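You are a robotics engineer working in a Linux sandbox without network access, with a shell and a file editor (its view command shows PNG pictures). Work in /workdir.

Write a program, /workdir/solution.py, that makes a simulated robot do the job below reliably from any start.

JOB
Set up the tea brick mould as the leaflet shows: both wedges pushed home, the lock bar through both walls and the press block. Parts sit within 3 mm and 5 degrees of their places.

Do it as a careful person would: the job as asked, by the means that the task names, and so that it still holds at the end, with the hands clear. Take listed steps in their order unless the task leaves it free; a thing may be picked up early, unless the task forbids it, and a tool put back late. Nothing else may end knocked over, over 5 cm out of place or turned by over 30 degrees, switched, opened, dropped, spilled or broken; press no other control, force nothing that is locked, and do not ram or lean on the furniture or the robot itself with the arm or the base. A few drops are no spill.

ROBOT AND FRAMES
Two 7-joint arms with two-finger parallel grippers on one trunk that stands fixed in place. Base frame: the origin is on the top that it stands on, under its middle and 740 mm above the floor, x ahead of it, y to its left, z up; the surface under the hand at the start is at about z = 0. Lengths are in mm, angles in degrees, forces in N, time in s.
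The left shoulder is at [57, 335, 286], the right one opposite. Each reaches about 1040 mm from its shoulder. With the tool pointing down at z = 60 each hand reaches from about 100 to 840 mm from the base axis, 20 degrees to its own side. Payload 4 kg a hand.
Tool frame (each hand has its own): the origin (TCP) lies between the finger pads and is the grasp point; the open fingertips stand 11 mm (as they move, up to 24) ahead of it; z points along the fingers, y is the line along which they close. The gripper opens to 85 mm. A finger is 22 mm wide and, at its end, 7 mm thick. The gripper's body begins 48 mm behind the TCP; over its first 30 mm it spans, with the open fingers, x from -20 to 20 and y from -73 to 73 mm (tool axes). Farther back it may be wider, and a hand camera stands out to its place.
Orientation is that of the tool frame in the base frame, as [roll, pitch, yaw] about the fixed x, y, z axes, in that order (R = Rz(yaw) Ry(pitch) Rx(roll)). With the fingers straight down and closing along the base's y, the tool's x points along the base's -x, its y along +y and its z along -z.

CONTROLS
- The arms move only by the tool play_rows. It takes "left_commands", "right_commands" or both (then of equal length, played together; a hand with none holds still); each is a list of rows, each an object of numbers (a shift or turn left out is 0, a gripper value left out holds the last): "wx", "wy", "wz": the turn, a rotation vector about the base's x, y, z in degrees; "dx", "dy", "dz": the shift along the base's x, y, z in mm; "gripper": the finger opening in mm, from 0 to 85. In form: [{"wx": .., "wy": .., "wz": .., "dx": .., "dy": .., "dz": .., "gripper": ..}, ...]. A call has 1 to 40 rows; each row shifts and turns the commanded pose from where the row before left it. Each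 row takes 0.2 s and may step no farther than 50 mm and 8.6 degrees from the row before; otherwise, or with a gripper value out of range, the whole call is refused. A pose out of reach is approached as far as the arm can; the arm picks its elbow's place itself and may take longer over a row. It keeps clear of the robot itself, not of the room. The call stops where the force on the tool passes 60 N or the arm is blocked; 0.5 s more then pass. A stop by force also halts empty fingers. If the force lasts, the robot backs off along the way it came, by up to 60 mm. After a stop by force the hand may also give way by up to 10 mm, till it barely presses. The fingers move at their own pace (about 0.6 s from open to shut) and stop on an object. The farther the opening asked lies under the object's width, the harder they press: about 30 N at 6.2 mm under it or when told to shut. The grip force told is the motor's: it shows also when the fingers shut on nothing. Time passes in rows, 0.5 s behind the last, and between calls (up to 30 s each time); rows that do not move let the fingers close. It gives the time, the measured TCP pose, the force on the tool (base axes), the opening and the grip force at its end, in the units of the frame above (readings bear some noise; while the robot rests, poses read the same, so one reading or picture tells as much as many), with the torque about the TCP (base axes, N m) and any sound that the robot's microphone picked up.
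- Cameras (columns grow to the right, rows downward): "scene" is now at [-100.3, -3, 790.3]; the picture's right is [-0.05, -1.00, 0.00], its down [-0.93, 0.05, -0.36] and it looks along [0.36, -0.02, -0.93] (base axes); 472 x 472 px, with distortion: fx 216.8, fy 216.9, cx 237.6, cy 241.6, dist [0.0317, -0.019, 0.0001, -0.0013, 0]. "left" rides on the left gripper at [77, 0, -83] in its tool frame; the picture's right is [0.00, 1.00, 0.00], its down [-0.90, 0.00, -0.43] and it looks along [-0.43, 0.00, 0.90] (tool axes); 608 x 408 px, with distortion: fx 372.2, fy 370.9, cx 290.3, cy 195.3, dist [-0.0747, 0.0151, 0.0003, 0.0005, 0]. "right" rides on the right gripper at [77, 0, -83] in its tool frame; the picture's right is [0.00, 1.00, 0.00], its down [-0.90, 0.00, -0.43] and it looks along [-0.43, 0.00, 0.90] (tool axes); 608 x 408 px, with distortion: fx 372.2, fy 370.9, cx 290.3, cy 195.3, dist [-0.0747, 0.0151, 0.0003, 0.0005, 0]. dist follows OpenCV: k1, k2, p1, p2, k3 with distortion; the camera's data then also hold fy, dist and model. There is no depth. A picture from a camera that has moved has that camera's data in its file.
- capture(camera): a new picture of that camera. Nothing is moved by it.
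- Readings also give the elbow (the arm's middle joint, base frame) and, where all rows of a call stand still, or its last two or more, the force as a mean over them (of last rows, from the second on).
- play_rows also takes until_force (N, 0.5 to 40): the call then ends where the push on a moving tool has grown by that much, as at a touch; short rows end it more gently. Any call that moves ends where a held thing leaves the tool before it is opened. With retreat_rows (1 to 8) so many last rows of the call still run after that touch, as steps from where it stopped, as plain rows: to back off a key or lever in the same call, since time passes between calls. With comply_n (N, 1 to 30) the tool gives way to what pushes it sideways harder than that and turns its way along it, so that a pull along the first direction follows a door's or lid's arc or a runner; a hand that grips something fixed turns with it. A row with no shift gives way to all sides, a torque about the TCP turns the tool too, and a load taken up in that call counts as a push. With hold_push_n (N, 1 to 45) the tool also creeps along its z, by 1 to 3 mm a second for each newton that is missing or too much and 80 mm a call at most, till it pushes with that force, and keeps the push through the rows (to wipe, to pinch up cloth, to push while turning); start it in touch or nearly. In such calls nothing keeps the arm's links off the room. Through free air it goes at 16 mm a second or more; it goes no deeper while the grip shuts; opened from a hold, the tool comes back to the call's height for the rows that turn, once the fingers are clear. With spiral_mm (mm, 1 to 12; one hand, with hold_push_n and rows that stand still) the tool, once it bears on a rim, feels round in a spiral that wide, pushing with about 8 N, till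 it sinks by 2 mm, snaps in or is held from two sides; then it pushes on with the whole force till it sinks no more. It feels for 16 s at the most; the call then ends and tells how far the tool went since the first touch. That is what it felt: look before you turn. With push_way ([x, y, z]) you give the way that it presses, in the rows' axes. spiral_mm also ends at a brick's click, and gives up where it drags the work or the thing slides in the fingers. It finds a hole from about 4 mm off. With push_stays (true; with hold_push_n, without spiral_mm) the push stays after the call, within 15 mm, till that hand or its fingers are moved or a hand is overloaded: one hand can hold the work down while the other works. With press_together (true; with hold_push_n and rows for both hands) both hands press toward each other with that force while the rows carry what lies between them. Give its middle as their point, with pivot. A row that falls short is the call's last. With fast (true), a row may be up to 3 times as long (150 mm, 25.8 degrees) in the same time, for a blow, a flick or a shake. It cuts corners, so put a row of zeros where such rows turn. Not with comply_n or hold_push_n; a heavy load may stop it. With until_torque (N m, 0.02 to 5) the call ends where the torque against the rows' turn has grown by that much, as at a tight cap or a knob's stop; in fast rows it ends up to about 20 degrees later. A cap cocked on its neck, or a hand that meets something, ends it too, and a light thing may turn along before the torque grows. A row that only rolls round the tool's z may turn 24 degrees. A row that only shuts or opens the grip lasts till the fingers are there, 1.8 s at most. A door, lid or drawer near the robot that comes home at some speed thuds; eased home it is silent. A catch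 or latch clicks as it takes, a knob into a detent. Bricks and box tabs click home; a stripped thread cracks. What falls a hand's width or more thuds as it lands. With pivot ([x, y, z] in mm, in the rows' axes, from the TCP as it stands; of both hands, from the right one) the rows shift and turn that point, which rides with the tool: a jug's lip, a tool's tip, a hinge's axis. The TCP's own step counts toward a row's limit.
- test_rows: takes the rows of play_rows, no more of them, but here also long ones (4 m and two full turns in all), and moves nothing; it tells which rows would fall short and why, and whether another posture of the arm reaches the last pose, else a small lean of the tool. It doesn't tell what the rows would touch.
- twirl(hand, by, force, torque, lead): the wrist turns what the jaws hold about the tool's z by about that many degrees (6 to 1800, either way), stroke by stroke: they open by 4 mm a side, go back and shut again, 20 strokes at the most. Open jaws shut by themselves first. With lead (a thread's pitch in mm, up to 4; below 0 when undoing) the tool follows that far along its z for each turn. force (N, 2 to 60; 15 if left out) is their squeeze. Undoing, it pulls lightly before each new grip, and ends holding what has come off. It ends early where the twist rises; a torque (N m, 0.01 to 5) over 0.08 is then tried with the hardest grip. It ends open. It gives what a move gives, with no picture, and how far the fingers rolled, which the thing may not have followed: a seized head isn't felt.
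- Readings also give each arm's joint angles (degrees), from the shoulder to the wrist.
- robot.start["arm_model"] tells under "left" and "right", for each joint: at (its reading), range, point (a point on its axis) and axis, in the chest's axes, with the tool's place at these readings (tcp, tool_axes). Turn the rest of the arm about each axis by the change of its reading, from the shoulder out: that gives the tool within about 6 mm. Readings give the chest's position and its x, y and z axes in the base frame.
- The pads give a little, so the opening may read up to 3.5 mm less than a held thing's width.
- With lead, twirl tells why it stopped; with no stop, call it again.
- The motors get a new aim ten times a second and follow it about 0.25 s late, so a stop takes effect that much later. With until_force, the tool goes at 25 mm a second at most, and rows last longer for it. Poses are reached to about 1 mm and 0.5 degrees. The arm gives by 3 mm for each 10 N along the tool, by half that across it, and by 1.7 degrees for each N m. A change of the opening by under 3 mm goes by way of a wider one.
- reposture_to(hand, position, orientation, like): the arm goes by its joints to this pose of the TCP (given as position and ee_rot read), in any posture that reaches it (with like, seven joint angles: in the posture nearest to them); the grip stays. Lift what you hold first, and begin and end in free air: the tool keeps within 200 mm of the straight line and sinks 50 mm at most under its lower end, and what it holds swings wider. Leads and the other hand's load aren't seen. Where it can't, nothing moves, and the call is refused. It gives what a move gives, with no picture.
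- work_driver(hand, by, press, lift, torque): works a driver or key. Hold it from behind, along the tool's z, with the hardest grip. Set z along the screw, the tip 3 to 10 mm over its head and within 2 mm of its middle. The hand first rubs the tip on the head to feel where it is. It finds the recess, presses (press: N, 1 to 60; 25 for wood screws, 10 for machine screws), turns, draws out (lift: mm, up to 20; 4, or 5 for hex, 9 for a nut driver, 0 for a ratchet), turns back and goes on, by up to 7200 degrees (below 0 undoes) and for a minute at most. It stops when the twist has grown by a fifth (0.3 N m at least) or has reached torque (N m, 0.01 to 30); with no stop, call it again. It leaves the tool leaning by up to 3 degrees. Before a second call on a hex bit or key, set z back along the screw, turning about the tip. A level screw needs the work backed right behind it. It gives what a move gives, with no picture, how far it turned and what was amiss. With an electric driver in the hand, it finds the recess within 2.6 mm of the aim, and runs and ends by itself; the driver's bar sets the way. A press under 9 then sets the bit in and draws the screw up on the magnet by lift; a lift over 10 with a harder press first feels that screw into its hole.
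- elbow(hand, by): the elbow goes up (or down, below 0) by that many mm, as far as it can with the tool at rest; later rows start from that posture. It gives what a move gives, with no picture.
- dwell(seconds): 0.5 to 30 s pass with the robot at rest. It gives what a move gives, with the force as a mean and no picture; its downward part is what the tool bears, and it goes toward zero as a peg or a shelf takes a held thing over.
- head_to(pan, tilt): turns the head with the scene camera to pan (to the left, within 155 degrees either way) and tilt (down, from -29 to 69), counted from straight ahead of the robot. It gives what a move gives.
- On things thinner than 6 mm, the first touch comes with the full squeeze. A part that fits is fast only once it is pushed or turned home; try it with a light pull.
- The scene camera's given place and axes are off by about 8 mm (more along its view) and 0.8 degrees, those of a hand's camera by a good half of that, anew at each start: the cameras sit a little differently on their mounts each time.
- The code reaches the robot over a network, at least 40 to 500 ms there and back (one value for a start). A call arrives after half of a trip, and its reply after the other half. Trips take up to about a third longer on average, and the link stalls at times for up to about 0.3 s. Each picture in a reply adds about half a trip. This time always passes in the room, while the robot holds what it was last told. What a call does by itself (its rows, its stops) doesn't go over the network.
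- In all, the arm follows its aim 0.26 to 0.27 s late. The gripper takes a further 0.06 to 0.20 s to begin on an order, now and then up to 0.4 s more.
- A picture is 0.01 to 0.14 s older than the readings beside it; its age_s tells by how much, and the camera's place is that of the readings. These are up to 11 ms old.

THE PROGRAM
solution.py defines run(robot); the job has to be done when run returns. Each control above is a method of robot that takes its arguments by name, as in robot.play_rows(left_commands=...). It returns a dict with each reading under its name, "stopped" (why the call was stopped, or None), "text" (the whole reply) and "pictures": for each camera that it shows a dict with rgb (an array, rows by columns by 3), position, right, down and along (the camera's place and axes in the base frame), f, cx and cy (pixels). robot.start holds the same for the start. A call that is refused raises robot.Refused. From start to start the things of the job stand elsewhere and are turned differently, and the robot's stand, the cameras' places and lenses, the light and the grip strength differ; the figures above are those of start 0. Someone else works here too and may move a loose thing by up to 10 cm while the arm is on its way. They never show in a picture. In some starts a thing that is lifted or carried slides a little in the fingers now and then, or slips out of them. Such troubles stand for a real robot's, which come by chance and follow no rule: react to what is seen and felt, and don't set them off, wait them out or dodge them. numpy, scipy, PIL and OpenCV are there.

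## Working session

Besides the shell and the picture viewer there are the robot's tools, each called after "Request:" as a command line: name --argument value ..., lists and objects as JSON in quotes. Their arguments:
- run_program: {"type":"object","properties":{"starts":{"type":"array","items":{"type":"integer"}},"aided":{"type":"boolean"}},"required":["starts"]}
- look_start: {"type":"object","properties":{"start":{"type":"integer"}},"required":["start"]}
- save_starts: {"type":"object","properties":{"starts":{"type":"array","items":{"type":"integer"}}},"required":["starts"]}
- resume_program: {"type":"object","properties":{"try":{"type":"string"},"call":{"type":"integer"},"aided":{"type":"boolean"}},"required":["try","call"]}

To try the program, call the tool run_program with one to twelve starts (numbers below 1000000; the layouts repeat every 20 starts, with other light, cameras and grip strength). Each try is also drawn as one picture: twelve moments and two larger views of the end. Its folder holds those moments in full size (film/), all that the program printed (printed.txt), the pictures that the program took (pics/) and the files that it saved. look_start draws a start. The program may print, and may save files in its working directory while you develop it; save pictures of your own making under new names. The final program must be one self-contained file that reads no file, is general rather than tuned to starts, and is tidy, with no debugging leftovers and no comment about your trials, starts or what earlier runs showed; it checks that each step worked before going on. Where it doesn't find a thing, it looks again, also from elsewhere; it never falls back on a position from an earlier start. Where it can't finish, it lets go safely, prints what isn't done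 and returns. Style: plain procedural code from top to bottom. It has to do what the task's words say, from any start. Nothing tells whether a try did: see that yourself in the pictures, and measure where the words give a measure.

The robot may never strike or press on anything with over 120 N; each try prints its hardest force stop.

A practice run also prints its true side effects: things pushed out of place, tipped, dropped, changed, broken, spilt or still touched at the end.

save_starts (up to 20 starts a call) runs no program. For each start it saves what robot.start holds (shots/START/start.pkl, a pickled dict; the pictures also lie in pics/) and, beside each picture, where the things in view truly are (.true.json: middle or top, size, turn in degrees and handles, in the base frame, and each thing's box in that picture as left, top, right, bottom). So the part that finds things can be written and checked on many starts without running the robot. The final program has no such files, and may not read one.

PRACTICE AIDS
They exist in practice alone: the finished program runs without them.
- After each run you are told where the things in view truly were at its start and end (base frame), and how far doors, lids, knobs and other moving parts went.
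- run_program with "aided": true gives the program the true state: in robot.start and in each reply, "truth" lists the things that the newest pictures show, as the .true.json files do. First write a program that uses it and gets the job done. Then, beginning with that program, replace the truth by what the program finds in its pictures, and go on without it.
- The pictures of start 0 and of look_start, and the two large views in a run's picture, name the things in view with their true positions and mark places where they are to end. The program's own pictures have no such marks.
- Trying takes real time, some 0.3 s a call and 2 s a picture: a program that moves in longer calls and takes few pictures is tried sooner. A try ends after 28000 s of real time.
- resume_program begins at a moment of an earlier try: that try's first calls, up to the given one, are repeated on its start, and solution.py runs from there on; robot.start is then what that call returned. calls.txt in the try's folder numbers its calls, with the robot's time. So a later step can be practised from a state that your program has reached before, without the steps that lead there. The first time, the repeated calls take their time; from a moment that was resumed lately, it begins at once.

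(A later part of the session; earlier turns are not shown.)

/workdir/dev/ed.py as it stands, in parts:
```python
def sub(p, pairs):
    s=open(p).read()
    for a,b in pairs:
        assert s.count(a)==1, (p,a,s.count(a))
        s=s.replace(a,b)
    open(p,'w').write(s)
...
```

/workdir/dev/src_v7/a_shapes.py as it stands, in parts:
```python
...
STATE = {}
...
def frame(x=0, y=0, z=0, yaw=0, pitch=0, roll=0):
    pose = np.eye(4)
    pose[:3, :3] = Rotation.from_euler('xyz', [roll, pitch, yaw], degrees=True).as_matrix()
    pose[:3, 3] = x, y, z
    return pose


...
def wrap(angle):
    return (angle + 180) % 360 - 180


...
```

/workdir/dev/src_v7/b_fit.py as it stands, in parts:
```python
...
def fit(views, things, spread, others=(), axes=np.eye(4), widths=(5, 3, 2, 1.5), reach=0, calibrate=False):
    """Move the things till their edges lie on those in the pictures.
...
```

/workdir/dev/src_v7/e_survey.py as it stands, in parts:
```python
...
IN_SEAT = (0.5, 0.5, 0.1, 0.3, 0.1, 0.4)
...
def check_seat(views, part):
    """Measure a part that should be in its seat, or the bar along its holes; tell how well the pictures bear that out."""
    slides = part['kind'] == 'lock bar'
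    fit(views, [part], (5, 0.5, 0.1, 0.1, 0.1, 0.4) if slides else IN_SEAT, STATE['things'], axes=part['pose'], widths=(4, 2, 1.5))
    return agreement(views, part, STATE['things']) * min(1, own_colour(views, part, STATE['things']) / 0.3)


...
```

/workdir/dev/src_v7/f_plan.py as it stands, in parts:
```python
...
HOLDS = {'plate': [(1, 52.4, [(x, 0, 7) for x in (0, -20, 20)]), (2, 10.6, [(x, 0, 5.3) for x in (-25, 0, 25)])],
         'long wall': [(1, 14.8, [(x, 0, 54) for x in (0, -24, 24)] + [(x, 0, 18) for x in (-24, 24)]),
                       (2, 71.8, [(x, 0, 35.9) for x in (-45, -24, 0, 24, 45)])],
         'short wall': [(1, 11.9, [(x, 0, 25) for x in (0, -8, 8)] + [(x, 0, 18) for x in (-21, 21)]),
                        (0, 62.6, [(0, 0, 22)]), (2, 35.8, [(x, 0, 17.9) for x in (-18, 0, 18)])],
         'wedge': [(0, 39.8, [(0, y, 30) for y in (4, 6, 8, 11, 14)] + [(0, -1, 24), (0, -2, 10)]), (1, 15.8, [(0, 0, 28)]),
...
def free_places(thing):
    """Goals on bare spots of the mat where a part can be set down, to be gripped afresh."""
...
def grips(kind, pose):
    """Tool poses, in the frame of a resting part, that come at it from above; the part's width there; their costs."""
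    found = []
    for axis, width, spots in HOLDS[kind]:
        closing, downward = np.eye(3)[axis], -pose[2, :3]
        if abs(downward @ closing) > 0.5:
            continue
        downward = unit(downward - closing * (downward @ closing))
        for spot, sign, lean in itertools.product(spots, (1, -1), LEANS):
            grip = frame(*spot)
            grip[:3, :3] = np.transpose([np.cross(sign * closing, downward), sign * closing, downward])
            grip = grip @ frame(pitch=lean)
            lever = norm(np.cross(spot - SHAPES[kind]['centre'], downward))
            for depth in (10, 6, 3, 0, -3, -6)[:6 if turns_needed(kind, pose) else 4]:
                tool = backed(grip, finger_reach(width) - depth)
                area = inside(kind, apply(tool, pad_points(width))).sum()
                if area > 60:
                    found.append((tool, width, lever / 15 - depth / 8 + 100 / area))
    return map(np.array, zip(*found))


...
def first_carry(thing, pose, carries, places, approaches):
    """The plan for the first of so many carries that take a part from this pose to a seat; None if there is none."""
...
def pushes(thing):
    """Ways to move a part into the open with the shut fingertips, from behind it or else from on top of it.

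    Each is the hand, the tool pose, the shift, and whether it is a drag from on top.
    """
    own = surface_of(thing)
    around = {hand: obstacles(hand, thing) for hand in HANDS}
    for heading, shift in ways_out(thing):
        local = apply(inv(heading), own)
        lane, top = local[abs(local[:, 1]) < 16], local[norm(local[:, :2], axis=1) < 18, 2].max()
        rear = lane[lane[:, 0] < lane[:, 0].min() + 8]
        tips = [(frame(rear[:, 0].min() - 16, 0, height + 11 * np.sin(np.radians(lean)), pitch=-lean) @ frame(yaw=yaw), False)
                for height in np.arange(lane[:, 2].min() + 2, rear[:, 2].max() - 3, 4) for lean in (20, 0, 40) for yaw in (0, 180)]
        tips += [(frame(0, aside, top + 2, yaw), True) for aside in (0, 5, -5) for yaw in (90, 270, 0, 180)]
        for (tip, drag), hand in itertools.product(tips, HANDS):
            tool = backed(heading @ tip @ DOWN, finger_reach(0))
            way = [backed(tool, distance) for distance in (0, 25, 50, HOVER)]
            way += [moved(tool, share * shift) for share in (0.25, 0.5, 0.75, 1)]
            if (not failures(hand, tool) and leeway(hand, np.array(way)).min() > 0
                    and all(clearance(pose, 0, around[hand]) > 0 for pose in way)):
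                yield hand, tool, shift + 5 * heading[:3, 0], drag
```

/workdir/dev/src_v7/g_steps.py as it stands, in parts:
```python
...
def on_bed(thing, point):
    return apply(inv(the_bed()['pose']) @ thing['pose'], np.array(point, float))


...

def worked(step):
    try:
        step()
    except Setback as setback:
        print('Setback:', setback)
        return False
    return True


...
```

View /tmp/a.png

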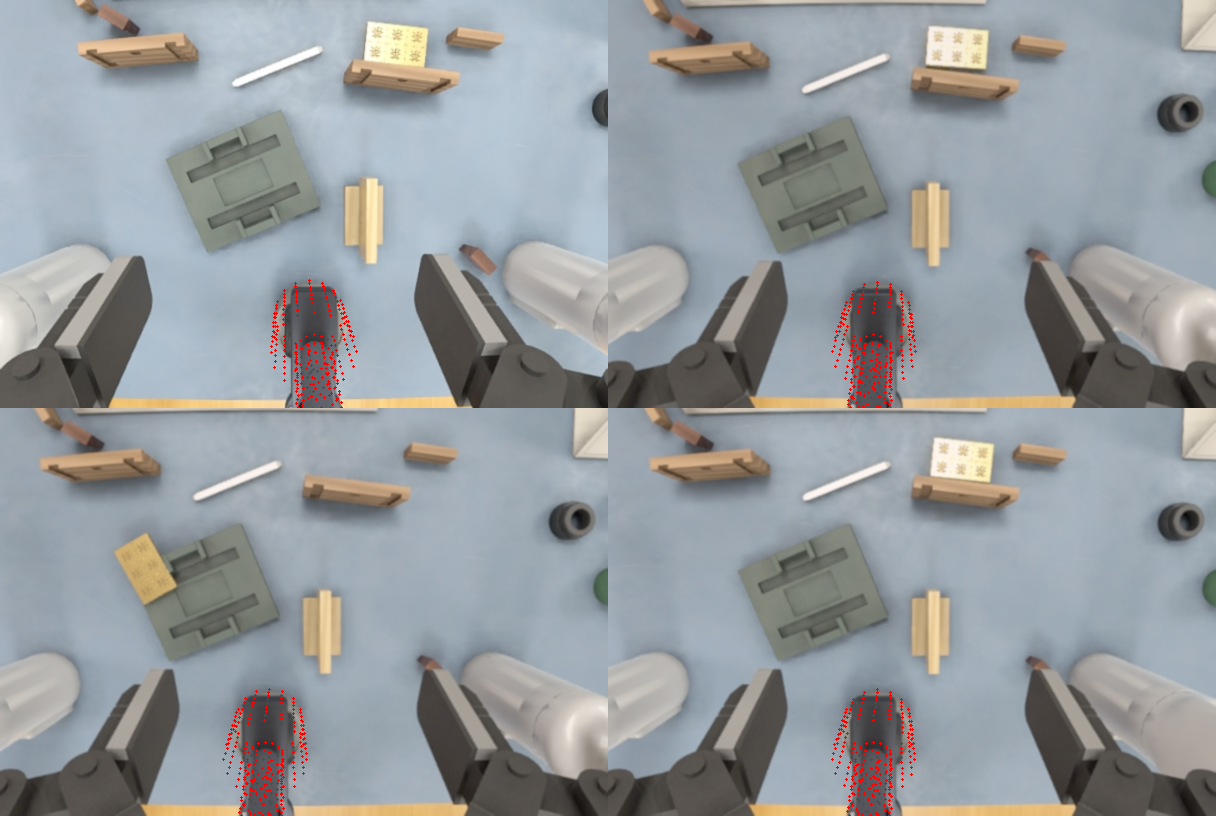

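```bash
cd /workdir && grep -n "press block" runs/033_start120/log.txt | cut -c1-170 | sed -E 's/ +/ /g'; python - <<'E'
import pickle
D=pickle.load(open('/workdir/runs/033_start120/views.pkl','rb'))
for v in D['views']:
    if 480<v['n']<515: print(v['n'],[(t['centre'],t['yaw']) for t in v['truth'] if t['name']=='press block'])
E
```

```text
36: press block [147.3 -75. -0.2 0. 0. 0.5] 0.69
330:[484 1569s] next_carry ==== press block left grip [ -0. 0. 62.7 180. 0. 180. ] roll 0 op 30 cost -0.4 seat 0
336:[490 1591s] fit_either_way press block 0.83 [147.4 -74.9 -0.2 0. 0. 0.6]
340:[492 1596s] pick SETBACK the fingers met something on their way to the press block
356: press block [204.8 -53. -0.2 0. 0. -0. ] 0.82
358:[508 1643s] next_carry ==== press block right grip [ -0. 0. 62.7 180. 0. 180. ] roll 0 op 30 cost -1.1 seat 0
362:[512 1664s] fit_either_way press block 0.81 [204.7 -53.3 -0.2 -0. 0. 0.1]
392:[536 1713s] check_seat press block 0.92 colour 0.67 [ 0.1 -0.4 -0. 0.2 0. 0.1]
484 [([147.0, -75.0, 31.0], -179.0)]
490 [([147.0, -75.0, 31.0], -179.0)]
500 [([205.0, -53.0, 31.0], -180.0)]
502 [([205.0, -53.0, 31.0], -180.0)]
506 [([205.0, -53.0, 31.0], -180.0)]
508 [([205.0, -53.0, 31.0], -180.0)]
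512 [([205.0, -53.0, 31.0], -180.0)]
```

```bash
cd /workdir && python -m pyflakes solution.py 2>&1 | head; awk 'length>130 {print FILENAME": "FNR": "length}' src/*.py; python - <<'E'
import ast,re
s=open('/workdir/solution.py').read(); t=ast.parse(s)
names=[n.name for n in t.body if isinstance(n,(ast.FunctionDef,ast.ClassDef))]
for n in t.body:
    if isinstance(n,ast.Assign):
        names+=[x.id for tg in n.targets for x in ast.walk(tg) if isinstance(x,ast.Name)]
    if isinstance(n,(ast.Import,ast.ImportFrom)): names+=[a.asname or a.name for a in n.names]
print('unused',[n for n in names if len(re.findall(r'\b'+n+r'\b',s))<2])
for f in ast.walk(t):
    if isinstance(f,ast.FunctionDef):
        st={x.id for x in ast.walk(f) if isinstance(x,ast.Name) and isinstance(x.ctx,ast.Store)}|{a.arg for a in f.args.args}
        ld={x.id for x in ast.walk(f) if isinstance(x,ast.Name) and isinstance(x.ctx,ast.Load)}
        if st-ld-{'_'}: print(f.name,st-ld)
print(re.findall(r'open\(|pickle|truth|print\(.*',s))
print(re.findall(r'\n\n\n\n+.*',s))
E
grep -n "#" solution.py | grep -v -- "-----"
```

```text
python3.13: No module named pyflakes
src/e_survey.py: 52: 134
src/e_survey.py: 154: 131
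src/f_plan.py: 172: 131
src/f_plan.py: 174: 131
src/f_plan.py: 232: 131
src/g_steps.py: 103: 134
unused ['run']
["print('Setback:', setback)", "print('Not done:', ', '.join(ORDER[parts_done():]) or 'centring the lock bar')", "print('The mould is set up.')"]
[]
418:# Colour against the mat's, in logarithms: the range of red over blue, of green over both, and of brightness.
669:    if kind in ('short wall', 'lock bar'):  # alike on all sides, so whichever side is up is the top
1123:# Ways to hold each kind of part: the axis along which the fingers close, its width there, and spots for the fingertips.
1134:# Where each kind of part sits on the bed, on one side or at one end; the other is half a turn away.
1139:# How the open hand may come at a part: its roll about the fingertips, and by how much it is wider than the part.
1141:# Where the hand has no room to go lower, it lets a wedge go this far over its seat, with the thin end in the pocket.
1143:# How far out of its seat the bar is when it comes down beside the mould, and when the hand takes its second grip.
1365:# How far a held part may be off if it has kept its place in the fingers, if it has slid down, and if it was pushed about.
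1367:# Heights over the seat at which a part first meets a narrow gap, the highest first.
1369:# Where to try next, in mm across the way in, when a part does not enter.
```

```bash
cd /workdir && export OMP_NUM_THREADS=1 OPENBLAS_NUM_THREADS=1 && sed -n 52p src/e_survey.py; sed -n 154p src/e_survey.py; sed -n '172p;174p;232p' src/f_plan.py; sed -n 103p src/g_steps.py; cat > dev/t18.py <<'E'
exec(open('/workdir/dev/data.py').read())
for kind in HOLDS:
    print(kind,[(r,len(list(grips(kind,frame(roll=r))))) for r in (25,35,45,55,65)])
E
python dev/t18.py; grep -l CRASH runs/0[23]*/printed.txt
```

```text
        chosen.append(min(options, key=lambda option: option[0] - min([abs(wrap(option[1] - other[1])) for other in chosen] + [120])))
    fit(views, [part], (5, 0.5, 0.1, 0.1, 0.1, 0.4) if slides else IN_SEAT, STATE['things'], axes=part['pose'], widths=(4, 2, 1.5))
    """The best plan for any of these parts: straight to its seat if it can be, else by way of the table. None if there is none."""
        found = [plan for thing in choices if (plan := first_carry(thing, thing['pose'], carries, free_places(thing), approaches))]
                for height in np.arange(lane[:, 2].min() + 2, rear[:, 2].max() - 3, 4) for lean in (20, 0, 40) for yaw in (0, 180)]
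        near, far = (max((on_bed(wall, (x, -2.5, 72)) for x in (-48.2, 48.2)), key=lambda end: end[0] * seat[0, 3]) for wall in walls)
plate [(25, 3), (35, 0), (45, 0), (55, 0), (65, 3)]
long wall [(25, 3), (35, 0), (45, 0), (55, 0), (65, 3)]
short wall [(25, 3), (35, 3), (45, 3), (55, 3), (65, 3)]
wedge [(25, 3), (35, 3), (45, 3), (55, 3), (65, 3)]
press block [(25, 3), (35, 0), (45, 0), (55, 0), (65, 3)]
lock bar [(25, 3), (35, 0), (45, 0), (55, 0), (65, 3)]
```

```bash
cd /workdir && export OMP_NUM_THREADS=1 OPENBLAS_NUM_THREADS=1 && cat > /tmp/e4.py <<'E'
exec(open('dev/ed.py').read())
sub('src/f_plan.py',[("if abs(downward @ closing) > 0.5:","if abs(downward @ closing) > 0.72:"),
('''"""The best plan for any of these parts: straight to its seat if it can be, else by way of the table. None if there is none."""''',
 '''"""The best plan for any of these parts: straight to its seat, or else by way of the table. None if there is none."""'''),
("""        found = [plan for thing in choices if (plan := first_carry(thing, thing['pose'], carries, free_places(thing), approaches))]
        if found:
            return min(found, key=lambda plan: plan['cost'])
""","""        found = [first_carry(thing, thing['pose'], carries, free_places(thing), approaches) for thing in choices]
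        if any(found):
            return min(filter(None, found), key=lambda plan: plan['cost'])
"""),
("""                for height in np.arange(lane[:, 2].min() + 2, rear[:, 2].max() - 3, 4) for lean in (20, 0, 40) for yaw in (0, 180)]
""","""                for height, lean, yaw in itertools.product(heights, (20, 0, 40), (0, 180))]
"""),
("""        rear = lane[lane[:, 0] < lane[:, 0].min() + 8]
""","""        rear = lane[lane[:, 0] < lane[:, 0].min() + 8]
        heights = np.arange(lane[:, 2].min() + 2, rear[:, 2].max() - 3, 4)
""")])
sub('src/e_survey.py',[("""        chosen.append(min(options, key=lambda option: option[0] - min([abs(wrap(option[1] - other[1])) for other in chosen] + [120])))
""","""        costs = [cost - min([abs(wrap(yaw - other[1])) for other in chosen] + [120]) for cost, yaw, _ in options]
        chosen.append(options[np.argmin(costs)])
"""),
("""    slides = part['kind'] == 'lock bar'
    fit(views, [part], (5, 0.5, 0.1, 0.1, 0.1, 0.4) if slides else IN_SEAT, STATE['things'], axes=part['pose'], widths=(4, 2, 1.5))
""","""    spread = (5, 0.5, 0.1, 0.1, 0.1, 0.4) if part['kind'] == 'lock bar' else IN_SEAT
    fit(views, [part], spread, STATE['things'], axes=part['pose'], widths=(4, 2, 1.5))
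""")])
sub('src/g_steps.py',[("""        near, far = (max((on_bed(wall, (x, -2.5, 72)) for x in (-48.2, 48.2)), key=lambda end: end[0] * seat[0, 3]) for wall in walls)
""","""        grooves = [[on_bed(wall, (x, -2.5, 72)) for x in (-48.2, 48.2)] for wall in walls]
        near, far = (max(pair, key=lambda groove: groove[0] * seat[0, 3]) for pair in grooves)
"""),
("""def worked(step):
    try:
        step()
    except Setback as setback:
""","""def worked(step):
    \"\"\"Run a step; a setback, a refused call or a measurement that has nothing to go on ends only that step.\"\"\"
    try:
        step()
    except (Setback, STATE['robot'].Refused, ValueError) as setback:
""")])
E
python /tmp/e4.py && python dev/t18.py && (python dev/t4.py 0 3 7 > /tmp/t4.txt & python dev/t4.py 2 15 18; wait; cat /tmp/t4.txt) && python build.py && rm -rf dev/src_v7 && cp -r src dev/src_v7
```

```text
plate [(25, 3), (35, 3), (45, 3), (55, 3), (65, 3)]
long wall [(25, 3), (35, 3), (45, 3), (55, 3), (65, 3)]
short wall [(25, 3), (35, 3), (45, 3), (55, 3), (65, 3)]
wedge [(25, 3), (35, 3), (45, 3), (55, 3), (65, 3)]
press block [(25, 3), (35, 3), (45, 3), (55, 3), (65, 3)]
lock bar [(25, 3), (35, 3), (45, 3), (55, 3), (65, 3)]
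2 18  pl:r0t0h120/3 lo:r-1t0h159/3 lo:l-1t0h159/3 sh:l-1t0h136/4 sh:r4t25h143/3 we:l1t0h143/4 we:l11t10h139/3 pr:l1t10h158/4 lo:l2t0h133/3
15 15  pl:r1t0h120/4 lo:l-1t0h159/3 lo:l-1t0h159/3 sh:r-1t0h136/4 sh:r-1t0h136/4 we:r1t0h143/3 we:r3t20h142/4 pr:l-1t0h158/3 lo:l2t0h136/3R-10
18 20  pl:r0t0h120/3 lo:l-1t0h159/3 lo:l-1t0h159/3 sh:l-1t0h136/3 sh:r3t10h139/4 we:l1t0h143/4 we:l2t10h143/4 pr:l7t40h155/4 lo:r2t0h133/3
0 77  pl:r0t0h120/3 lo:r-1t0h159/3 lo:r-1t0h159/3 sh:l-1t0h136/4 sh:r1t10h139/3R-5 we:r1t0h143/3 we:l3t40h150/5>r1t0h143/4 pr:l-0t0h158/3 lo:r2t0h133/3
3 24  pl:l0t0h120/3>r3t20h120/3 lo:r1t25h157/3 lo:l5t30h157/5 sh:l3t20h141/4 sh:l4t20h141/5 we:l2t10h143/3 we:l12t25h141/4 pr:r1t20h157/4 lo:l3t10h136/3
7 35  pl:r3t0h120/4 lo:l-1t0h159/3 lo:r-1t0h159/3 sh:l-1t0h136/4 sh:r-1t0h136/4 we:l1t0h143/3 we:r1t0h143/3 pr:l4t25h180/6 lo:r2t0h150/3
1741 lines
```

Request:
run_program --starts '[210,211,212,213,214,215,216,217,218,219]'

```text
start 210: the program ran to its end; ended at 709 s after 272 calls; force stops 0; side effects: none; picture: runs/034_start210/film.png
truly, at the start (base frame, mm): iron mould bed middle [219.0, 123.0, 19.0], turned 85.0 degrees; brass pattern plate middle [50.0, 192.0, 6.0], turned 46.0 degrees; long mould wall middle [350.0, 334.0, 36.0], turned -87.0 degrees; short mould wall middle [303.0, 309.0, 18.0], turned 15.0 degrees; dark wedge middle [440.0, 100.0, 19.0], turned -137.0 degrees; long mould wall middle [337.0, -149.0, 36.0], turned -93.0 degrees; short mould wall middle [173.0, -225.0, 18.0], turned 90.0 degrees; dark wedge middle [85.0, 61.0, 19.0], turned -16.0 degrees; press block middle [116.0, -124.0, 31.0], turned -98.0 degrees; steel lock bar middle [276.0, -44.0, 5.0], turned 92.0 degrees; brick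 mould leaflet middle [592.0, 165.0, 133.0], turned -89.0 degrees; flask collar middle [350.0, -385.0, 15.0], turned -90.0 degrees
truly, at the end (base frame, mm): iron mould bed middle [219.0, 123.0, 19.0], turned 85.0 degrees; long mould wall middle [254.0, 119.0, 46.0], turned -95.0 degrees; short mould wall middle [214.0, 75.0, 36.0], turned -95.0 degrees; dark wedge middle [269.0, 118.0, 37.0], turned -95.0 degrees; long mould wall middle [185.0, 127.0, 46.0], turned 85.0 degrees; short mould wall middle [223.0, 171.0, 36.0], turned 84.0 degrees; dark wedge middle [169.0, 128.0, 37.0], turned 85.0 degrees; press block middle [219.0, 123.0, 71.0], turned 84.0 degrees; steel lock bar middle [218.0, 123.0, 66.0], turned 84.0 degrees; leaf basket middle [360.0, -730.0, 27.0], turned -90.0 degrees; glass flask middle [295.0, -600.0, 60.0], turned -90.0 degrees; tea flask leaflet middle [539.0, -600.0, 133.0], turned -90.0 degrees
The mould is set up.

start 211: the program ran to its end; ended at 667 s after 265 calls; force stops 0; side effects: none; picture: runs/034_start211/film.png
truly, at the start (base frame, mm): iron mould bed middle [299.0, -30.0, 19.0], turned -10.0 degrees; brass pattern plate middle [136.0, 48.0, 6.0], turned -23.0 degrees; long mould wall middle [419.0, 182.0, 36.0], turned -67.0 degrees; short mould wall middle [324.0, 109.0, 18.0], turned 162.0 degrees; dark wedge middle [313.0, 351.0, 19.0], turned -32.0 degrees; long mould wall middle [322.0, -216.0, 36.0], turned -91.0 degrees; short mould wall middle [449.0, -294.0, 18.0], turned 76.0 degrees; dark wedge middle [396.0, -166.0, 19.0], turned 57.0 degrees; press block middle [236.0, -201.0, 31.0], turned 104.0 degrees; steel lock bar middle [448.0, -102.0, 5.0], turned -170.0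 degrees; brick mould leaflet middle [581.0, -6.0, 133.0], turned -91.0 degrees; flask collar middle [350.0, -485.0, 15.0], turned -90.0 degrees
truly, at the end (base frame, mm): iron mould bed middle [299.0, -30.0, 19.0], turned -10.0 degrees; long mould wall middle [294.0, -64.0, 46.0], turned 170.0 degrees; short mould wall middle [347.0, -38.0, 36.0], turned -10.0 degrees; dark wedge middle [291.0, -79.0, 37.0], turned 170.0 degrees; long mould wall middle [306.0, 4.0, 46.0], turned -10.0 degrees; short mould wall middle [252.0, -21.0, 36.0], turned 170.0 degrees; dark wedge middle [308.0, 20.0, 37.0], turned -10.0 degrees; press block middle [300.0, -30.0, 71.0], turned -10.0 degrees; steel lock bar middle [300.0, -30.0, 66.0], turned 170.0 degrees; glass flask middle [295.0, -700.0, 60.0], turned -90.0 degrees; tea tin middle [290.0, 790.0, 34.0], turned 90.0 degrees; leaf basket middle [360.0, -830.0, 27.0], turned -90.0 degrees; tea flask leaflet middle [539.0, -700.0, 133.0], turned -90.0 degrees; grip sleeve middle [255.0, -565.0, 28.0], turned -90.0 degrees; bamboo flask cap middle [375.0, -585.0, 17.0], turned -90.0 degrees
The mould is set up.

start 212: the program ran to its end; ended at 718 s after 261 calls; force stops 0; side effects: none; picture: runs/034_start212/film.png
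truly, at the start (base frame, mm): iron mould bed middle [273.0, 11.0, 19.0], turned -89.0 degrees; brass pattern plate middle [238.0, 197.0, 6.0], turned -107.0 degrees; long mould wall middle [391.0, 218.0, 36.0], turned -118.0 degrees; short mould wall middle [231.0, 360.0, 18.0], turned 62.0 degrees; dark wedge middle [432.0, -2.0, 19.0], turned 38.0 degrees; long mould wall middle [427.0, -237.0, 36.0], turned -113.0 degrees; short mould wall middle [119.0, 50.0, 18.0], turned -68.0 degrees; dark wedge middle [109.0, -199.0, 19.0], turned 155.0 degrees; press block middle [113.0, -78.0, 31.0], turned 30.0 degrees; steel lock bar middle [315.0, -168.0, 5.0], turned -7.0 degrees; brick mould leaflet middle [594.0, 10.0, 133.0], turned -90.0 degrees
truly, at the end (base frame, mm): iron mould bed middle [273.0, 11.0, 19.0], turned -89.0 degrees; long mould wall middle [239.0, 10.0, 46.0], turned 91.0 degrees; short mould wall middle [274.0, -37.0, 36.0], turned -89.0 degrees; long mould wall middle [307.0, 12.0, 46.0], turned -89.0 degrees; short mould wall middle [272.0, 59.0, 36.0], turned 91.0 degrees; dark wedge middle [223.0, 11.0, 37.0], turned 91.0 degrees; press block middle [273.0, 11.0, 71.0], turned -89.0 degrees; steel lock bar middle [274.0, 11.0, 66.0], turned 91.0 degrees; glass flask middle [295.0, -700.0, 60.0], turned -90.0 degrees; leaf basket middle [360.0, -830.0, 27.0], turned -90.0 degrees; tea flask leaflet middle [539.0, -700.0, 133.0], turned -90.0 degrees; grip sleeve middle [255.0, -565.0, 28.0], turned -90.0 degrees; bamboo flask cap middle [375.0, -585.0, 17.0], turned -90.0 degrees
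The mould is set up.

start 213: the program ran to its end; ended at 1434 s after 490 calls; force stops 0; side effects: none; picture: runs/034_start213/film.png
truly, at the start (base frame, mm): iron mould bed middle [316.0, -16.0, 19.0], turned -94.0 degrees; brass pattern plate middle [161.0, 42.0, 6.0], turned -102.0 degrees; long mould wall middle [371.0, 259.0, 36.0], turned -90.0 degrees; short mould wall middle [435.0, 145.0, 18.0], turned 126.0 degrees; dark wedge middle [313.0, 222.0, 19.0], turned -176.0 degrees; long mould wall middle [390.0, -192.0, 36.0], turned -83.0 degrees; short mould wall middle [153.0, -103.0, 18.0], turned -73.0 degrees; dark wedge middle [336.0, -196.0, 19.0], turned -26.0 degrees; press block middle [244.0, -296.0, 31.0], turned -93.0 degrees; steel lock bar middle [436.0, 11.0, 5.0], turned -8.0 degrees; brick mould leaflet middle [565.0, -113.0, 133.0], turned -89.0 degrees
truly, at the end (base frame, mm): iron mould bed middle [316.0, -16.0, 19.0], turned -94.0 degrees; long mould wall middle [351.0, -19.0, 46.0], turned -94.0 degrees; short mould wall middle [313.0, -65.0, 36.0], turned 86.0 degrees; dark wedge middle [265.0, -13.0, 37.0], turned 86.0 degrees; long mould wall middle [281.0, -14.0, 46.0], turned 86.0 degrees; short mould wall middle [320.0, 32.0, 36.0], turned 86.0 degrees; press block middle [317.0, -17.0, 71.0], turned 86.0 degrees; steel lock bar middle [316.0, -16.0, 66.0], turned -94.0 degrees; glass flask middle [295.0, -700.0, 60.0], turned -90.0 degrees; tea tin middle [290.0, 790.0, 34.0], turned 90.0 degrees; leaf basket middle [360.0, -830.0, 27.0], turned -90.0 degrees; tea flask leaflet middle [539.0, -700.0, 133.0], turned -90.0 degrees; grip sleeve middle [255.0, -565.0, 28.0], turned -90.0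 degrees; bamboo flask cap middle [375.0, -585.0, 17.0], turned -90.0 degrees
Setback: the long wall slipped out of the fingers
Setback: the wedge has shifted in the fingers
The mould is set up.

start 214: the program ran to its end; ended at 1001 s after 335 calls; force stops 0; side effects: none; picture: runs/034_start214/film.png
truly, at the start (base frame, mm): iron mould bed middle [298.0, -104.0, 19.0], turned -82.0 degrees; brass pattern plate middle [318.0, 53.0, 6.0], turned -12.0 degrees; long mould wall middle [415.0, 92.0, 36.0], turned -77.0 degrees; short mould wall middle [463.0, -20.0, 18.0], turned -154.0 degrees; dark wedge middle [326.0, 235.0, 19.0], turned 83.0 degrees; long mould wall middle [454.0, -295.0, 36.0], turned -75.0 degrees; short mould wall middle [223.0, -267.0, 18.0], turned 42.0 degrees; dark wedge middle [366.0, -308.0, 19.0], turned -87.0 degrees; press block middle [110.0, -185.0, 31.0], turned -60.0 degrees; steel lock bar middle [204.0, 199.0, 5.0], turned 137.0 degrees; brick mould leaflet middle [600.0, -119.0, 133.0], turned -90.0 degrees; flask collar middle [350.0, -585.0, 15.0], turned -90.0 degrees
truly, at the end (base frame, mm): iron mould bed middle [298.0, -104.0, 19.0], turned -82.0 degrees; long mould wall middle [333.0, -99.0, 46.0], turned -82.0 degrees; short mould wall middle [304.0, -152.0, 36.0], turned -82.0 degrees; dark wedge middle [349.0, -98.0, 37.0], turned -82.0 degrees; long mould wall middle [264.0, -109.0, 46.0], turned 98.0 degrees; short mould wall middle [291.0, -56.0, 36.0], turned 98.0 degrees; dark wedge middle [248.0, -111.0, 37.0], turned 98.0 degrees; press block middle [298.0, -104.0, 71.0], turned -82.0 degrees; steel lock bar middle [297.0, -103.0, 66.0], turned 98.0 degrees;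 tea tin lid middle [290.0, 690.0, 81.0], turned 90.0 degrees; glass flask middle [295.0, -800.0, 60.0], turned -90.0 degrees; tea tin middle [290.0, 690.0, 34.0], turned 90.0 degrees; grip sleeve middle [255.0, -665.0, 28.0], turned -90.0 degrees; bamboo flask cap middle [375.0, -685.0, 17.0], turned -90.0 degrees; tea flask leaflet middle [539.0, -800.0, 133.0], turned -90.0 degrees; flask collar middle [350.0, -585.0, 15.0], turned -90.0 degrees
Setback: the press block slipped out of the fingers
The mould is set up.

start 215: the program ran to its end; ended at 1139 s after 377 calls; force stops 0; side effects: none; picture: runs/034_start215/film.png
truly, at the start (base frame, mm): iron mould bed middle [278.0, -22.0, 19.0], turned -96.0 degrees; brass pattern plate middle [166.0, 233.0, 6.0], turned 122.0 degrees; long mould wall middle [342.0, 152.0, 36.0], turned -99.0 degrees; short mould wall middle [265.0, 214.0, 18.0], turned 143.0 degrees; dark wedge middle [322.0, 256.0, 19.0], turned -104.0 degrees; long mould wall middle [347.0, -278.0, 36.0], turned -93.0 degrees; short mould wall middle [399.0, -336.0, 18.0], turned 136.0 degrees; dark wedge middle [290.0, -345.0, 19.0], turned -146.0 degrees; press block middle [273.0, -218.0, 31.0], turned -67.0 degrees; steel lock bar middle [117.0, -46.0, 5.0], turned 176.0 degrees; brick mould leaflet middle [538.0, -47.0, 133.0], turned -92.0 degrees; flask collar middle [300.0, -535.0, 15.0], turned -90.0 degrees
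truly, at the end (base frame, mm): iron mould bed middle [278.0, -22.0, 19.0], turned -96.0 degrees; long mould wall middle [244.0, -18.0, 46.0], turned 84.0 degrees; short mould wall middle [273.0, -70.0, 36.0], turned 84.0 degrees; dark wedge middle [328.0, -27.0, 37.0], turned -96.0 degrees; long mould wall middle [313.0, -26.0, 46.0], turned -96.0 degrees; short mould wall middle [282.0, 26.0, 36.0], turned -96.0 degrees; dark wedge middle [228.0, -16.0, 37.0], turned 85.0 degrees; press block middle [278.0, -22.0, 71.0], turned -96.0 degrees; steel lock bar middle [278.0, -22.0, 66.0], turned 84.0 degrees; glass flask middle [245.0, -750.0, 60.0], turned -90.0 degrees; tea flask leaflet middle [489.0, -750.0, 133.0], turned -90.0 degrees; tea tin middle [240.0, 740.0, 34.0], turned 90.0 degrees; leaf basket middle [310.0, -880.0, 27.0], turned -90.0 degrees; bamboo flask cap middle [325.0, -635.0, 17.0], turned -90.0 degrees; grip sleeve middle [205.0, -615.0, 28.0], turned -90.0 degrees; flask collar middle [300.0, -535.0, 15.0], turned -90.0 degrees
Setback: the wedge slipped out of the fingers
The mould is set up.

start 216: the program ran to its end; ended at 703 s after 275 calls; force stops 0; side effects: none; picture: runs/034_start216/film.png
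truly, at the start (base frame, mm): iron mould bed middle [301.0, -14.0, 19.0], turned -92.0 degrees; brass pattern plate middle [250.0, 133.0, 6.0], turned -18.0 degrees; long mould wall middle [455.0, 157.0, 36.0], turned -87.0 degrees; short mould wall middle [112.0, -44.0, 18.0], turned 78.0 degrees; dark wedge middle [159.0, 250.0, 19.0], turned -73.0 degrees; long mould wall middle [399.0, -285.0, 36.0], turned -87.0 degrees; short mould wall middle [434.0, -65.0, 18.0], turned 70.0 degrees; dark wedge middle [151.0, -172.0, 19.0], turned -147.0 degrees; press block middle [201.0, -324.0, 31.0], turned 15.0 degrees; steel lock bar middle [268.0, -232.0, 5.0], turned 81.0 degrees; brick mould leaflet middle [600.0, -53.0, 133.0], turned -92.0 degrees; flask collar middle [350.0, -535.0, 15.0], turned -90.0 degrees
truly, at the end (base frame, mm): iron mould bed middle [301.0, -14.0, 19.0], turned -92.0 degrees; long mould wall middle [336.0, -15.0, 46.0], turned -92.0 degrees; short mould wall middle [300.0, -62.0, 36.0], turned 88.0 degrees; long mould wall middle [267.0, -13.0, 46.0], turned 88.0 degrees; short mould wall middle [304.0, 34.0, 36.0], turned 88.0 degrees; dark wedge middle [251.0, -13.0, 37.0], turned 88.0 degrees; press block middle [302.0, -13.0, 71.0], turned 88.0 degrees; steel lock bar middle [301.0, -14.0, 66.0], turned 87.0 degrees; tea tin lid middle [290.0, 740.0, 81.0], turned 90.0 degrees; glass flask middle [295.0, -750.0, 60.0], turned -90.0 degrees; tea tin middle [290.0, 740.0, 34.0], turned 90.0 degrees; tea flask leaflet middle [539.0, -750.0, 133.0], turned -90.0 degrees; leaf basket middle [360.0, -880.0, 27.0], turned -90.0 degrees; grip sleeve middle [255.0, -615.0, 28.0], turned -90.0 degrees; bamboo flask cap middle [375.0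, -635.0, 17.0], turned -90.0 degrees; flask collar middle [350.0, -535.0, 15.0], turned -90.0 degrees
The mould is set up.

start 217: the program ran to its end; ended at 2917 s after 876 calls; force stops 0; side effects: none; picture: runs/034_start217/film.png
truly, at the start (base frame, mm): iron mould bed middle [184.0, 8.0, 19.0], turned -168.0 degrees; brass pattern plate middle [310.0, 160.0, 6.0], turned 78.0 degrees; long mould wall middle [422.0, 224.0, 36.0], turned -90.0 degrees; short mould wall middle [442.0, 334.0, 18.0], turned 113.0 degrees; dark wedge middle [182.0, 197.0, 19.0], turned -54.0 degrees; long mould wall middle [384.0, -180.0, 36.0], turned -84.0 degrees; short mould wall middle [111.0, -209.0, 18.0], turned -162.0 degrees; dark wedge middle [156.0, -315.0, 19.0], turned 106.0 degrees; press block middle [248.0, -182.0, 31.0], turned 9.0 degrees; steel lock bar middle [374.0, -55.0, 5.0], turned 113.0 degrees; brick mould leaflet middle [561.0, -72.0, 133.0], turned -87.0 degrees; flask collar middle [350.0, -485.0, 15.0], turned -90.0 degrees
truly, at the end (base frame, mm): iron mould bed middle [184.0, 8.0, 19.0], turned -168.0 degrees; brass pattern plate middle [184.0, 7.0, 21.0], turned 12.0 degrees; long mould wall middle [177.0, 42.0, 46.0], turned 12.0 degrees; short mould wall middle [230.0, 18.0, 36.0], turned 12.0 degrees; dark wedge middle [173.0, 57.0, 37.0], turned 12.0 degrees; long mould wall middle [191.0, -27.0, 46.0], turned -168.0 degrees; short mould wall middle [136.0, -1.0, 36.0], turned 12.0 degrees; dark wedge middle [194.0, -42.0, 37.0], turned -168.0 degrees; press block middle [184.0, 7.0, 71.0], turned -169.0 degrees; steel lock bar middle [355.0, 16.0, 5.0], turned 124.0 degrees; glass flask middle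 [295.0, -700.0, 60.0], turned -90.0 degrees; tea tin middle [290.0, 790.0, 34.0], turned 90.0 degrees; leaf basket middle [360.0, -830.0, 27.0], turned -90.0 degrees; tea flask leaflet middle [539.0, -700.0, 133.0], turned -90.0 degrees; grip sleeve middle [255.0, -565.0, 28.0], turned -90.0 degrees; bamboo flask cap middle [375.0, -585.0, 17.0], turned -90.0 degrees
Setback: the wedge slipped out of the fingers
Setback: the wedge slipped out of the fingers
Setback: the lock bar slipped out of the fingers
Setback: no loose lock bar is to be seen
Setback: the lock bar slipped out of the fingers
Setback: the fingers did not close on the lock bar
Setback: the lock bar lay where no grip brings it to its seat
Setback: the lock bar lay where no grip brings it to its seat
Setback: the lock bar lay where no grip brings it to its seat
Not done: lock bar

start 218: the program ran to its end; ended at 714 s after 275 calls; force stops 0; side effects: none; picture: runs/034_start218/film.png
truly, at the start (base frame, mm): iron mould bed middle [273.0, 47.0, 19.0], turned -173.0 degrees; brass pattern plate middle [250.0, 261.0, 6.0], turned -175.0 degrees; long mould wall middle [392.0, 206.0, 36.0], turned -93.0 degrees; short mould wall middle [76.0, 107.0, 18.0], turned -145.0 degrees; dark wedge middle [327.0, 330.0, 19.0], turned -26.0 degrees; long mould wall middle [273.0, -126.0, 36.0], turned -66.0 degrees; short mould wall middle [167.0, -180.0, 18.0], turned -179.0 degrees; dark wedge middle [370.0, -102.0, 19.0], turned 108.0 degrees; press block middle [81.0, -241.0, 31.0], turned -178.0 degrees; steel lock bar middle [243.0, 190.0, 5.0], turned -95.0 degrees; brick mould leaflet middle [544.0, 65.0, 133.0], turned -88.0 degrees
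truly, at the end (base frame, mm): iron mould bed middle [273.0, 47.0, 19.0], turned -173.0 degrees; long mould wall middle [278.0, 13.0, 46.0], turned -173.0 degrees; short mould wall middle [226.0, 40.0, 36.0], turned -173.0 degrees; dark wedge middle [280.0, -3.0, 37.0], turned -173.0 degrees; long mould wall middle [269.0, 81.0, 46.0], turned 7.0 degrees; short mould wall middle [322.0, 53.0, 36.0], turned -173.0 degrees; dark wedge middle [266.0, 97.0, 37.0], turned 7.0 degrees; press block middle [274.0, 46.0, 71.0], turned -173.0 degrees; steel lock bar middle [274.0, 47.0, 66.0], turned -173.0 degrees; leaf basket middle [310.0, -780.0, 27.0], turned -90.0 degrees; glass flask middle [245.0, -650.0, 60.0], turned -90.0 degrees; tea flask leaflet middle [489.0, -650.0, 133.0], turned -90.0 degrees; bamboo flask cap middle [325.0, -535.0, 17.0], turned -90.0 degrees; grip sleeve middle [205.0, -515.0, 28.0], turned -90.0 degrees
The mould is set up.

start 219: the program ran to its end; ended at 1221 s after 431 calls; force stops 0; side effects: none; picture: runs/034_start219/film.png
truly, at the start (base frame, mm): iron mould bed middle [202.0, -32.0, 19.0], turned 151.0 degrees; brass pattern plate middle [137.0, 239.0, 6.0], turned 165.0 degrees; long mould wall middle [344.0, 143.0, 36.0], turned -87.0 degrees; short mould wall middle [334.0, 348.0, 18.0], turned 135.0 degrees; dark wedge middle [139.0, 147.0, 19.0], turned -37.0 degrees; long mould wall middle [385.0, -159.0, 36.0], turned -95.0 degrees; short mould wall middle [270.0, -337.0, 18.0], turned -147.0 degrees; dark wedge middle [554.0, -162.0, 19.0], turned -174.0 degrees; press block middle [196.0, -223.0, 31.0], turned 101.0 degrees; steel lock bar middle [298.0, 153.0, 5.0], turned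 -2.0 degrees; brick mould leaflet middle [487.0, 142.0, 133.0], turned -89.0 degrees; flask collar middle [300.0, -485.0, 15.0], turned -90.0 degrees; bamboo flask cap middle [325.0, -585.0, 17.0], turned -90.0 degrees
truly, at the end (base frame, mm): iron mould bed middle [202.0, -32.0, 19.0], turned 151.0 degrees; long mould wall middle [185.0, -62.0, 46.0], turned 151.0 degrees; short mould wall middle [159.0, -9.0, 36.0], turned 151.0 degrees; dark wedge middle [227.0, 12.0, 37.0], turned -29.0 degrees; long mould wall middle [219.0, -2.0, 46.0], turned -29.0 degrees; short mould wall middle [244.0, -56.0, 36.0], turned 151.0 degrees; dark wedge middle [178.0, -76.0, 37.0], turned 151.0 degrees; press block middle [202.0, -33.0, 71.0], turned 151.0 degrees; steel lock bar middle [202.0, -31.0, 66.0], turned -122.0 degrees; glass flask middle [245.0, -700.0, 60.0], turned -90.0 degrees; tea flask leaflet middle [489.0, -700.0, 133.0], turned -90.0 degrees; leaf basket middle [310.0, -830.0, 27.0], turned -90.0 degrees; bamboo flask cap middle [325.0, -585.0, 17.0], turned -90.0 degrees; grip sleeve middle [205.0, -565.0, 28.0], turned -90.0 degrees
Setback: the lock bar slipped out of the fingers
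Setback: the lock bar slipped out of the fingers
The mould is set up.
```

```bash
cd /workdir; ls runs/034_start217; tail -5 runs/034_start217/calls.txt; ls runs/034_start217/pics | grep png | tail -60 | tr '\n' ' '; awk '{if (prev!="" && $2-prev>14) print $0, "gap", $2-prev; prev=$2}' runs/034_start217/calls.txt | tail -40
```

```text
calls.txt
film
film.png
pics
printed.txt
solution.py
871 2903.4 s play_rows
872 2904.9 s play_rows
873 2908.9 s play_rows
874 2911.1 s play_rows
875 2917.0 s reposture_to
752_left.png 754_right.png 756_right.png 758_right.png 760_left.png 762_left.png 764_left.png 768_right.png 770_right.png 772_right.png 775_right.png 777_right.png 779_right.png 785_left.png 787_left.png 789_left.png 806_left.png 808_left.png 811_right.png 813_right.png 816_left.png 818_left.png 820_left.png 822_right.png 824_right.png 826_right.png 828_left.png 830_left.png 833_left.png 836_right.png 838_right.png 840_right.png 843_right.png 845_right.png 847_right.png 853_left.png 855_left.png 857_left.png 878_left.png 880_left.png 884_right.png 886_right.png 889_left.png 891_left.png 893_left.png 895_right.png 897_right.png 899_right.png 901_left.png 903_left.png 906_left.png 909_right.png 911_right.png 913_right.png 916_right.png 918_right.png 920_right.png 926_left.png 928_left.png 930_left.png 32 122.9 s play_rows gap 25.4
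237 687.0 s reposture_to gap 18
254 753.4 s play_rows gap 14.4
330 991.2 s reposture_to gap 14.1
454 1362.4 s reposture_to gap 26.4
557 1745.3 s reposture_to gap 26.1
642 2037.0 s reposture_to gap 25.7
708 2270.3 s reposture_to gap 26.3
725 2348.4 s play_rows gap 30.2
774 2528.7 s reposture_to gap 26.8
791 2605.3 s play_rows gap 29.3
845 2798.6 s reposture_to gap 28.2
862 2874.3 s play_rows gap 28.6
```

View /workdir/runs/034_start217/film.png

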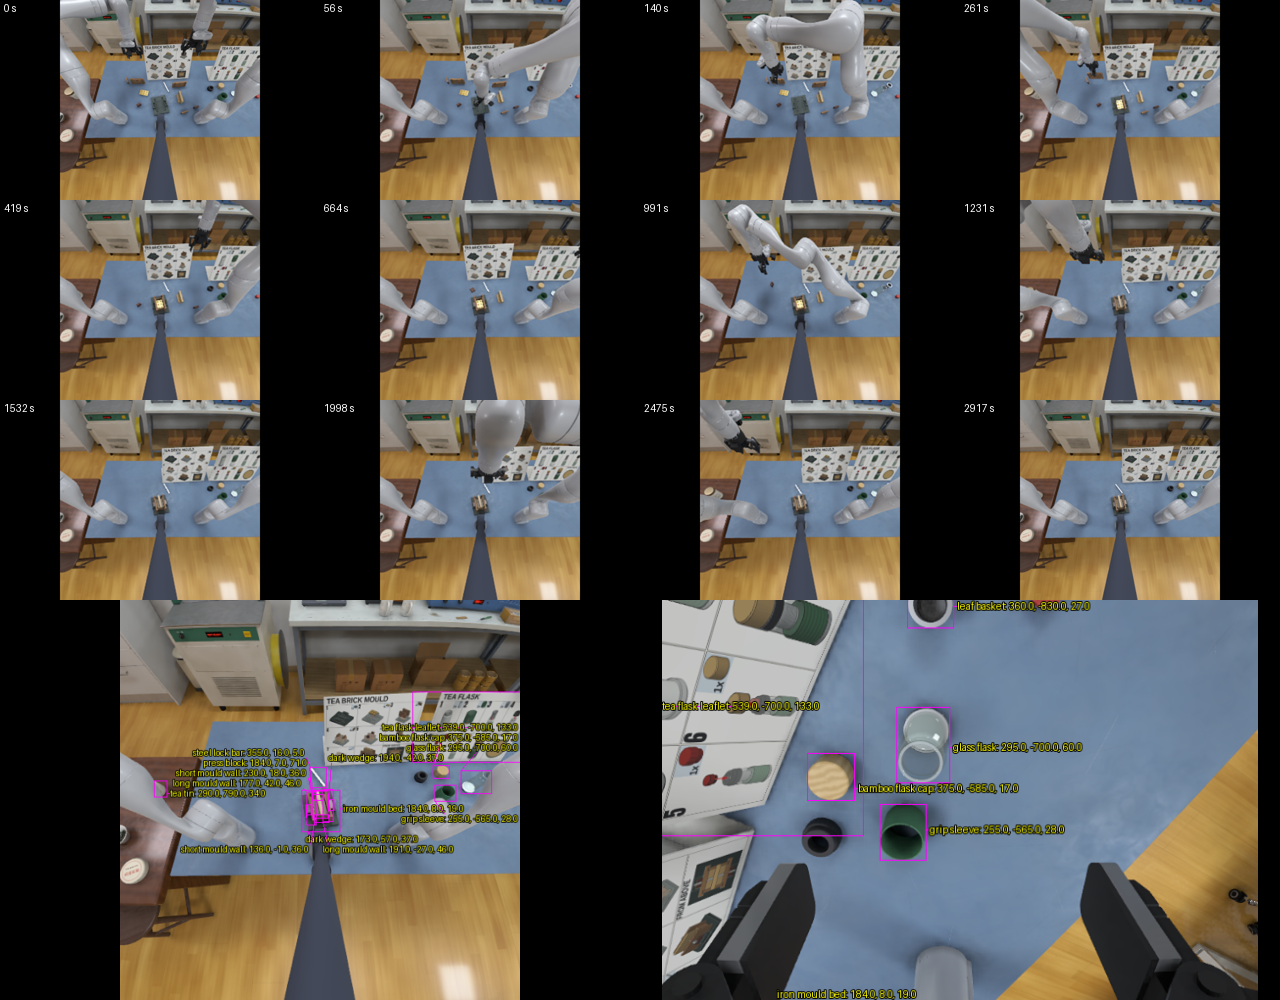

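```bash
cd /workdir && ls runs/034_start217/film; sed -n 325,440p runs/034_start217/calls.txt | awk '{printf "%s:%s:%s ", $1,$2,substr($4,1,4)}'; echo; python - <<'E'
import json,glob
for f in sorted(glob.glob('/workdir/runs/034_start217/pics/*.json')):
    n=int(f.split('/')[-1][:3])
    if 330<n<480:
        j=json.load(open(f)); print(f.split('/')[-1][:-5],[round(x) for x in j['position']],[round(x,1) for x in j['along']],end=' | ')
E
```

```text
00_0s.png
01_56s.png
02_140s.png
03_261s.png
04_419s.png
05_664s.png
06_991s.png
07_1231s.png
08_1532s.png
09_1998s.png
10_2475s.png
11_2917s.png
325:964.0:capt 326:972.2:repo 327:972.3:capt 328:977.0:repo 329:977.1:capt 330:991.2:repo 331:993.2:play 332:993.3:capt 333:999.8:repo 334:999.9:capt 335:1007.9:repo 336:1008.0:capt 337:1013.5:play 338:1017.4:repo 339:1021.0:repo 340:1022.8:play 341:1030.7:repo 342:1032.7:play 343:1032.8:capt 344:1040.1:repo 345:1040.2:capt 346:1047.4:repo 347:1047.5:capt 348:1057.2:play 349:1067.6:repo 350:1067.7:capt 351:1069.4:play 352:1072.8:play 353:1074.0:play 354:1075.7:play 355:1078.7:play 356:1081.2:play 357:1084.7:repo 358:1087.5:repo 359:1087.6:capt 360:1089.0:play 361:1092.6:play 362:1092.7:capt 363:1094.5:play 364:1096.9:play 365:1098.7:play 366:1100.5:play 367:1102.0:play 368:1105.6:play 369:1106.8:play 370:1108.5:play 371:1110.7:play 372:1114.6:play 373:1116.0:play 374:1118.2:play 375:1121.8:play 376:1121.8:capt 377:1125.5:play 378:1131.0:repo 379:1131.0:capt 380:1133.0:play 381:1136.4:play 382:1137.6:play 383:1139.2:play 384:1142.0:play 385:1145.0:play 386:1154.9:repo 387:1155.0:capt 388:1156.4:play 389:1157.8:play 390:1157.9:capt 391:1159.7:play 392:1162.3:play 393:1164.3:play 394:1164.5:capt 395:1166.3:play 396:1168.7:play 397:1170.1:play 398:1172.1:play 399:1173.7:play 400:1177.1:play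 401:1177.2:capt 402:1180.0:play 403:1186.7:repo 404:1188.5:play 405:1193.8:repo 406:1196.2:play 407:1196.3:capt 408:1198.0:play 409:1201.4:play 410:1202.6:play 411:1204.4:play 412:1206.6:play 413:1208.0:play 414:1212.0:play 415:1214.6:play 416:1219.9:repo 417:1221.7:play 418:1224.8:repo 419:1224.9:capt 420:1231.3:repo 421:1231.4:capt 422:1237.7:repo 423:1239.8:play 424:1242.9:repo 425:1243.0:capt 426:1249.3:repo 427:1249.4:capt 428:1257.6:repo 429:1263.0:repo 430:1263.1:capt 431:1267.3:repo 432:1267.5:capt 433:1271.7:repo 434:1271.8:capt 435:1277.4:repo 436:1277.5:capt 437:1281.6:repo 438:1281.7:capt 439:1285.9:repo 440:1286.0:capt 
342_left [330, 450, 520] [-0.1, -0.0, -1.0] | 344_left [331, 149, 519] [-0.1, 0.0, -1.0] | 348_right [330, -450, 520] [-0.1, 0.0, -1.0] | 351_right [330, -151, 519] [-0.1, 0.0, -1.0] | 354_left [451, 118, 519] [-0.1, 0.0, -1.0] | 356_left [452, 398, 519] [-0.1, 0.0, -1.0] | 358_left [280, 679, 520] [-0.1, -0.0, -1.0] | 360_right [450, -119, 520] [-0.1, -0.0, -1.0] | 362_right [450, -400, 520] [-0.1, -0.0, -1.0] | 364_right [279, -680, 520] [-0.1, -0.0, -1.0] | 367_left [230, 29, 520] [-0.1, -0.0, -1.0] | 369_left [381, 579, 520] [-0.1, 0.0, -1.0] | 371_left [401, 278, 519] [-0.1, 0.0, -1.0] | 374_right [230, -30, 520] [-0.1, -0.0, -1.0] | 376_right [380, -581, 520] [-0.1, 0.0, -1.0] | 378_right [400, -280, 519] [-0.1, -0.0, -1.0] | 382_right [396, 178, 237] [-0.0, 0.4, -0.9] | 384_right [416, 294, 259] [-0.1, -0.1, -1.0] | 386_right [307, 334, 237] [0.4, -0.2, -0.9] | 393_left [346, 370, 237] [0.2, -0.4, -0.9] | 395_left [500, 280, 237] [-0.4, 0.0, -0.9] | 398_left [346, 191, 237] [0.2, 0.4, -0.9] | 401_left [414, 363, 207] [-0.1, -0.4, -0.9] | 410_left [213, -128, 224] [-0.1, 0.4, -0.9] | 413_left [213, -130, 171] [-0.1, 0.4, -0.9] | 428_left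 [211, -122, 223] [-0.1, 0.4, -0.9] | 431_left [174, -195, 224] [0.4, 0.1, -0.9] | 439_left [260, 22, 242] [-0.4, -0.1, -0.9] | 442_left [259, 22, 247] [-0.4, -0.1, -0.9] | 447_left [259, 20, 218] [-0.4, -0.1, -0.9] | 454_left [258, 20, 261] [-0.4, -0.1, -0.9] | 460_right [446, -17, 187] [-0.4, -0.2, -0.9] | 472_left [332, 448, 520] [-0.1, 0.0, -1.0] | 475_left [331, 149, 519] [-0.1, 0.0, -1.0] | 479_right [330, -450, 520] [-0.1, -0.0, -1.0] | 
```

```bash
cd /workdir/runs/034_start217 && python - <<'E'
import cv2,numpy as np
def rd(f,s=0.62):
    im=cv2.imread(f); im=cv2.resize(im,(400,268)) if im.shape[0]==408 else cv2.resize(im[60:330,40:440],(400,268)); cv2.putText(im,f.split('/')[-1][:-4],(4,16),0,0.55,(0,255,255),2); return im
import glob
fs=['film/05_664s.png','film/06_991s.png','film/07_1231s.png']+[glob.glob(f'pics/{n}_*.png')[0] for n in (344,351,354,360,374,378,460,475,479)]
ims=[rd(f) for f in fs]
cv2.imwrite('/tmp/a.png',np.vstack([np.hstack(ims[i:i+3]) for i in range(0,12,3)]))
E
```

```text
(no output)
```

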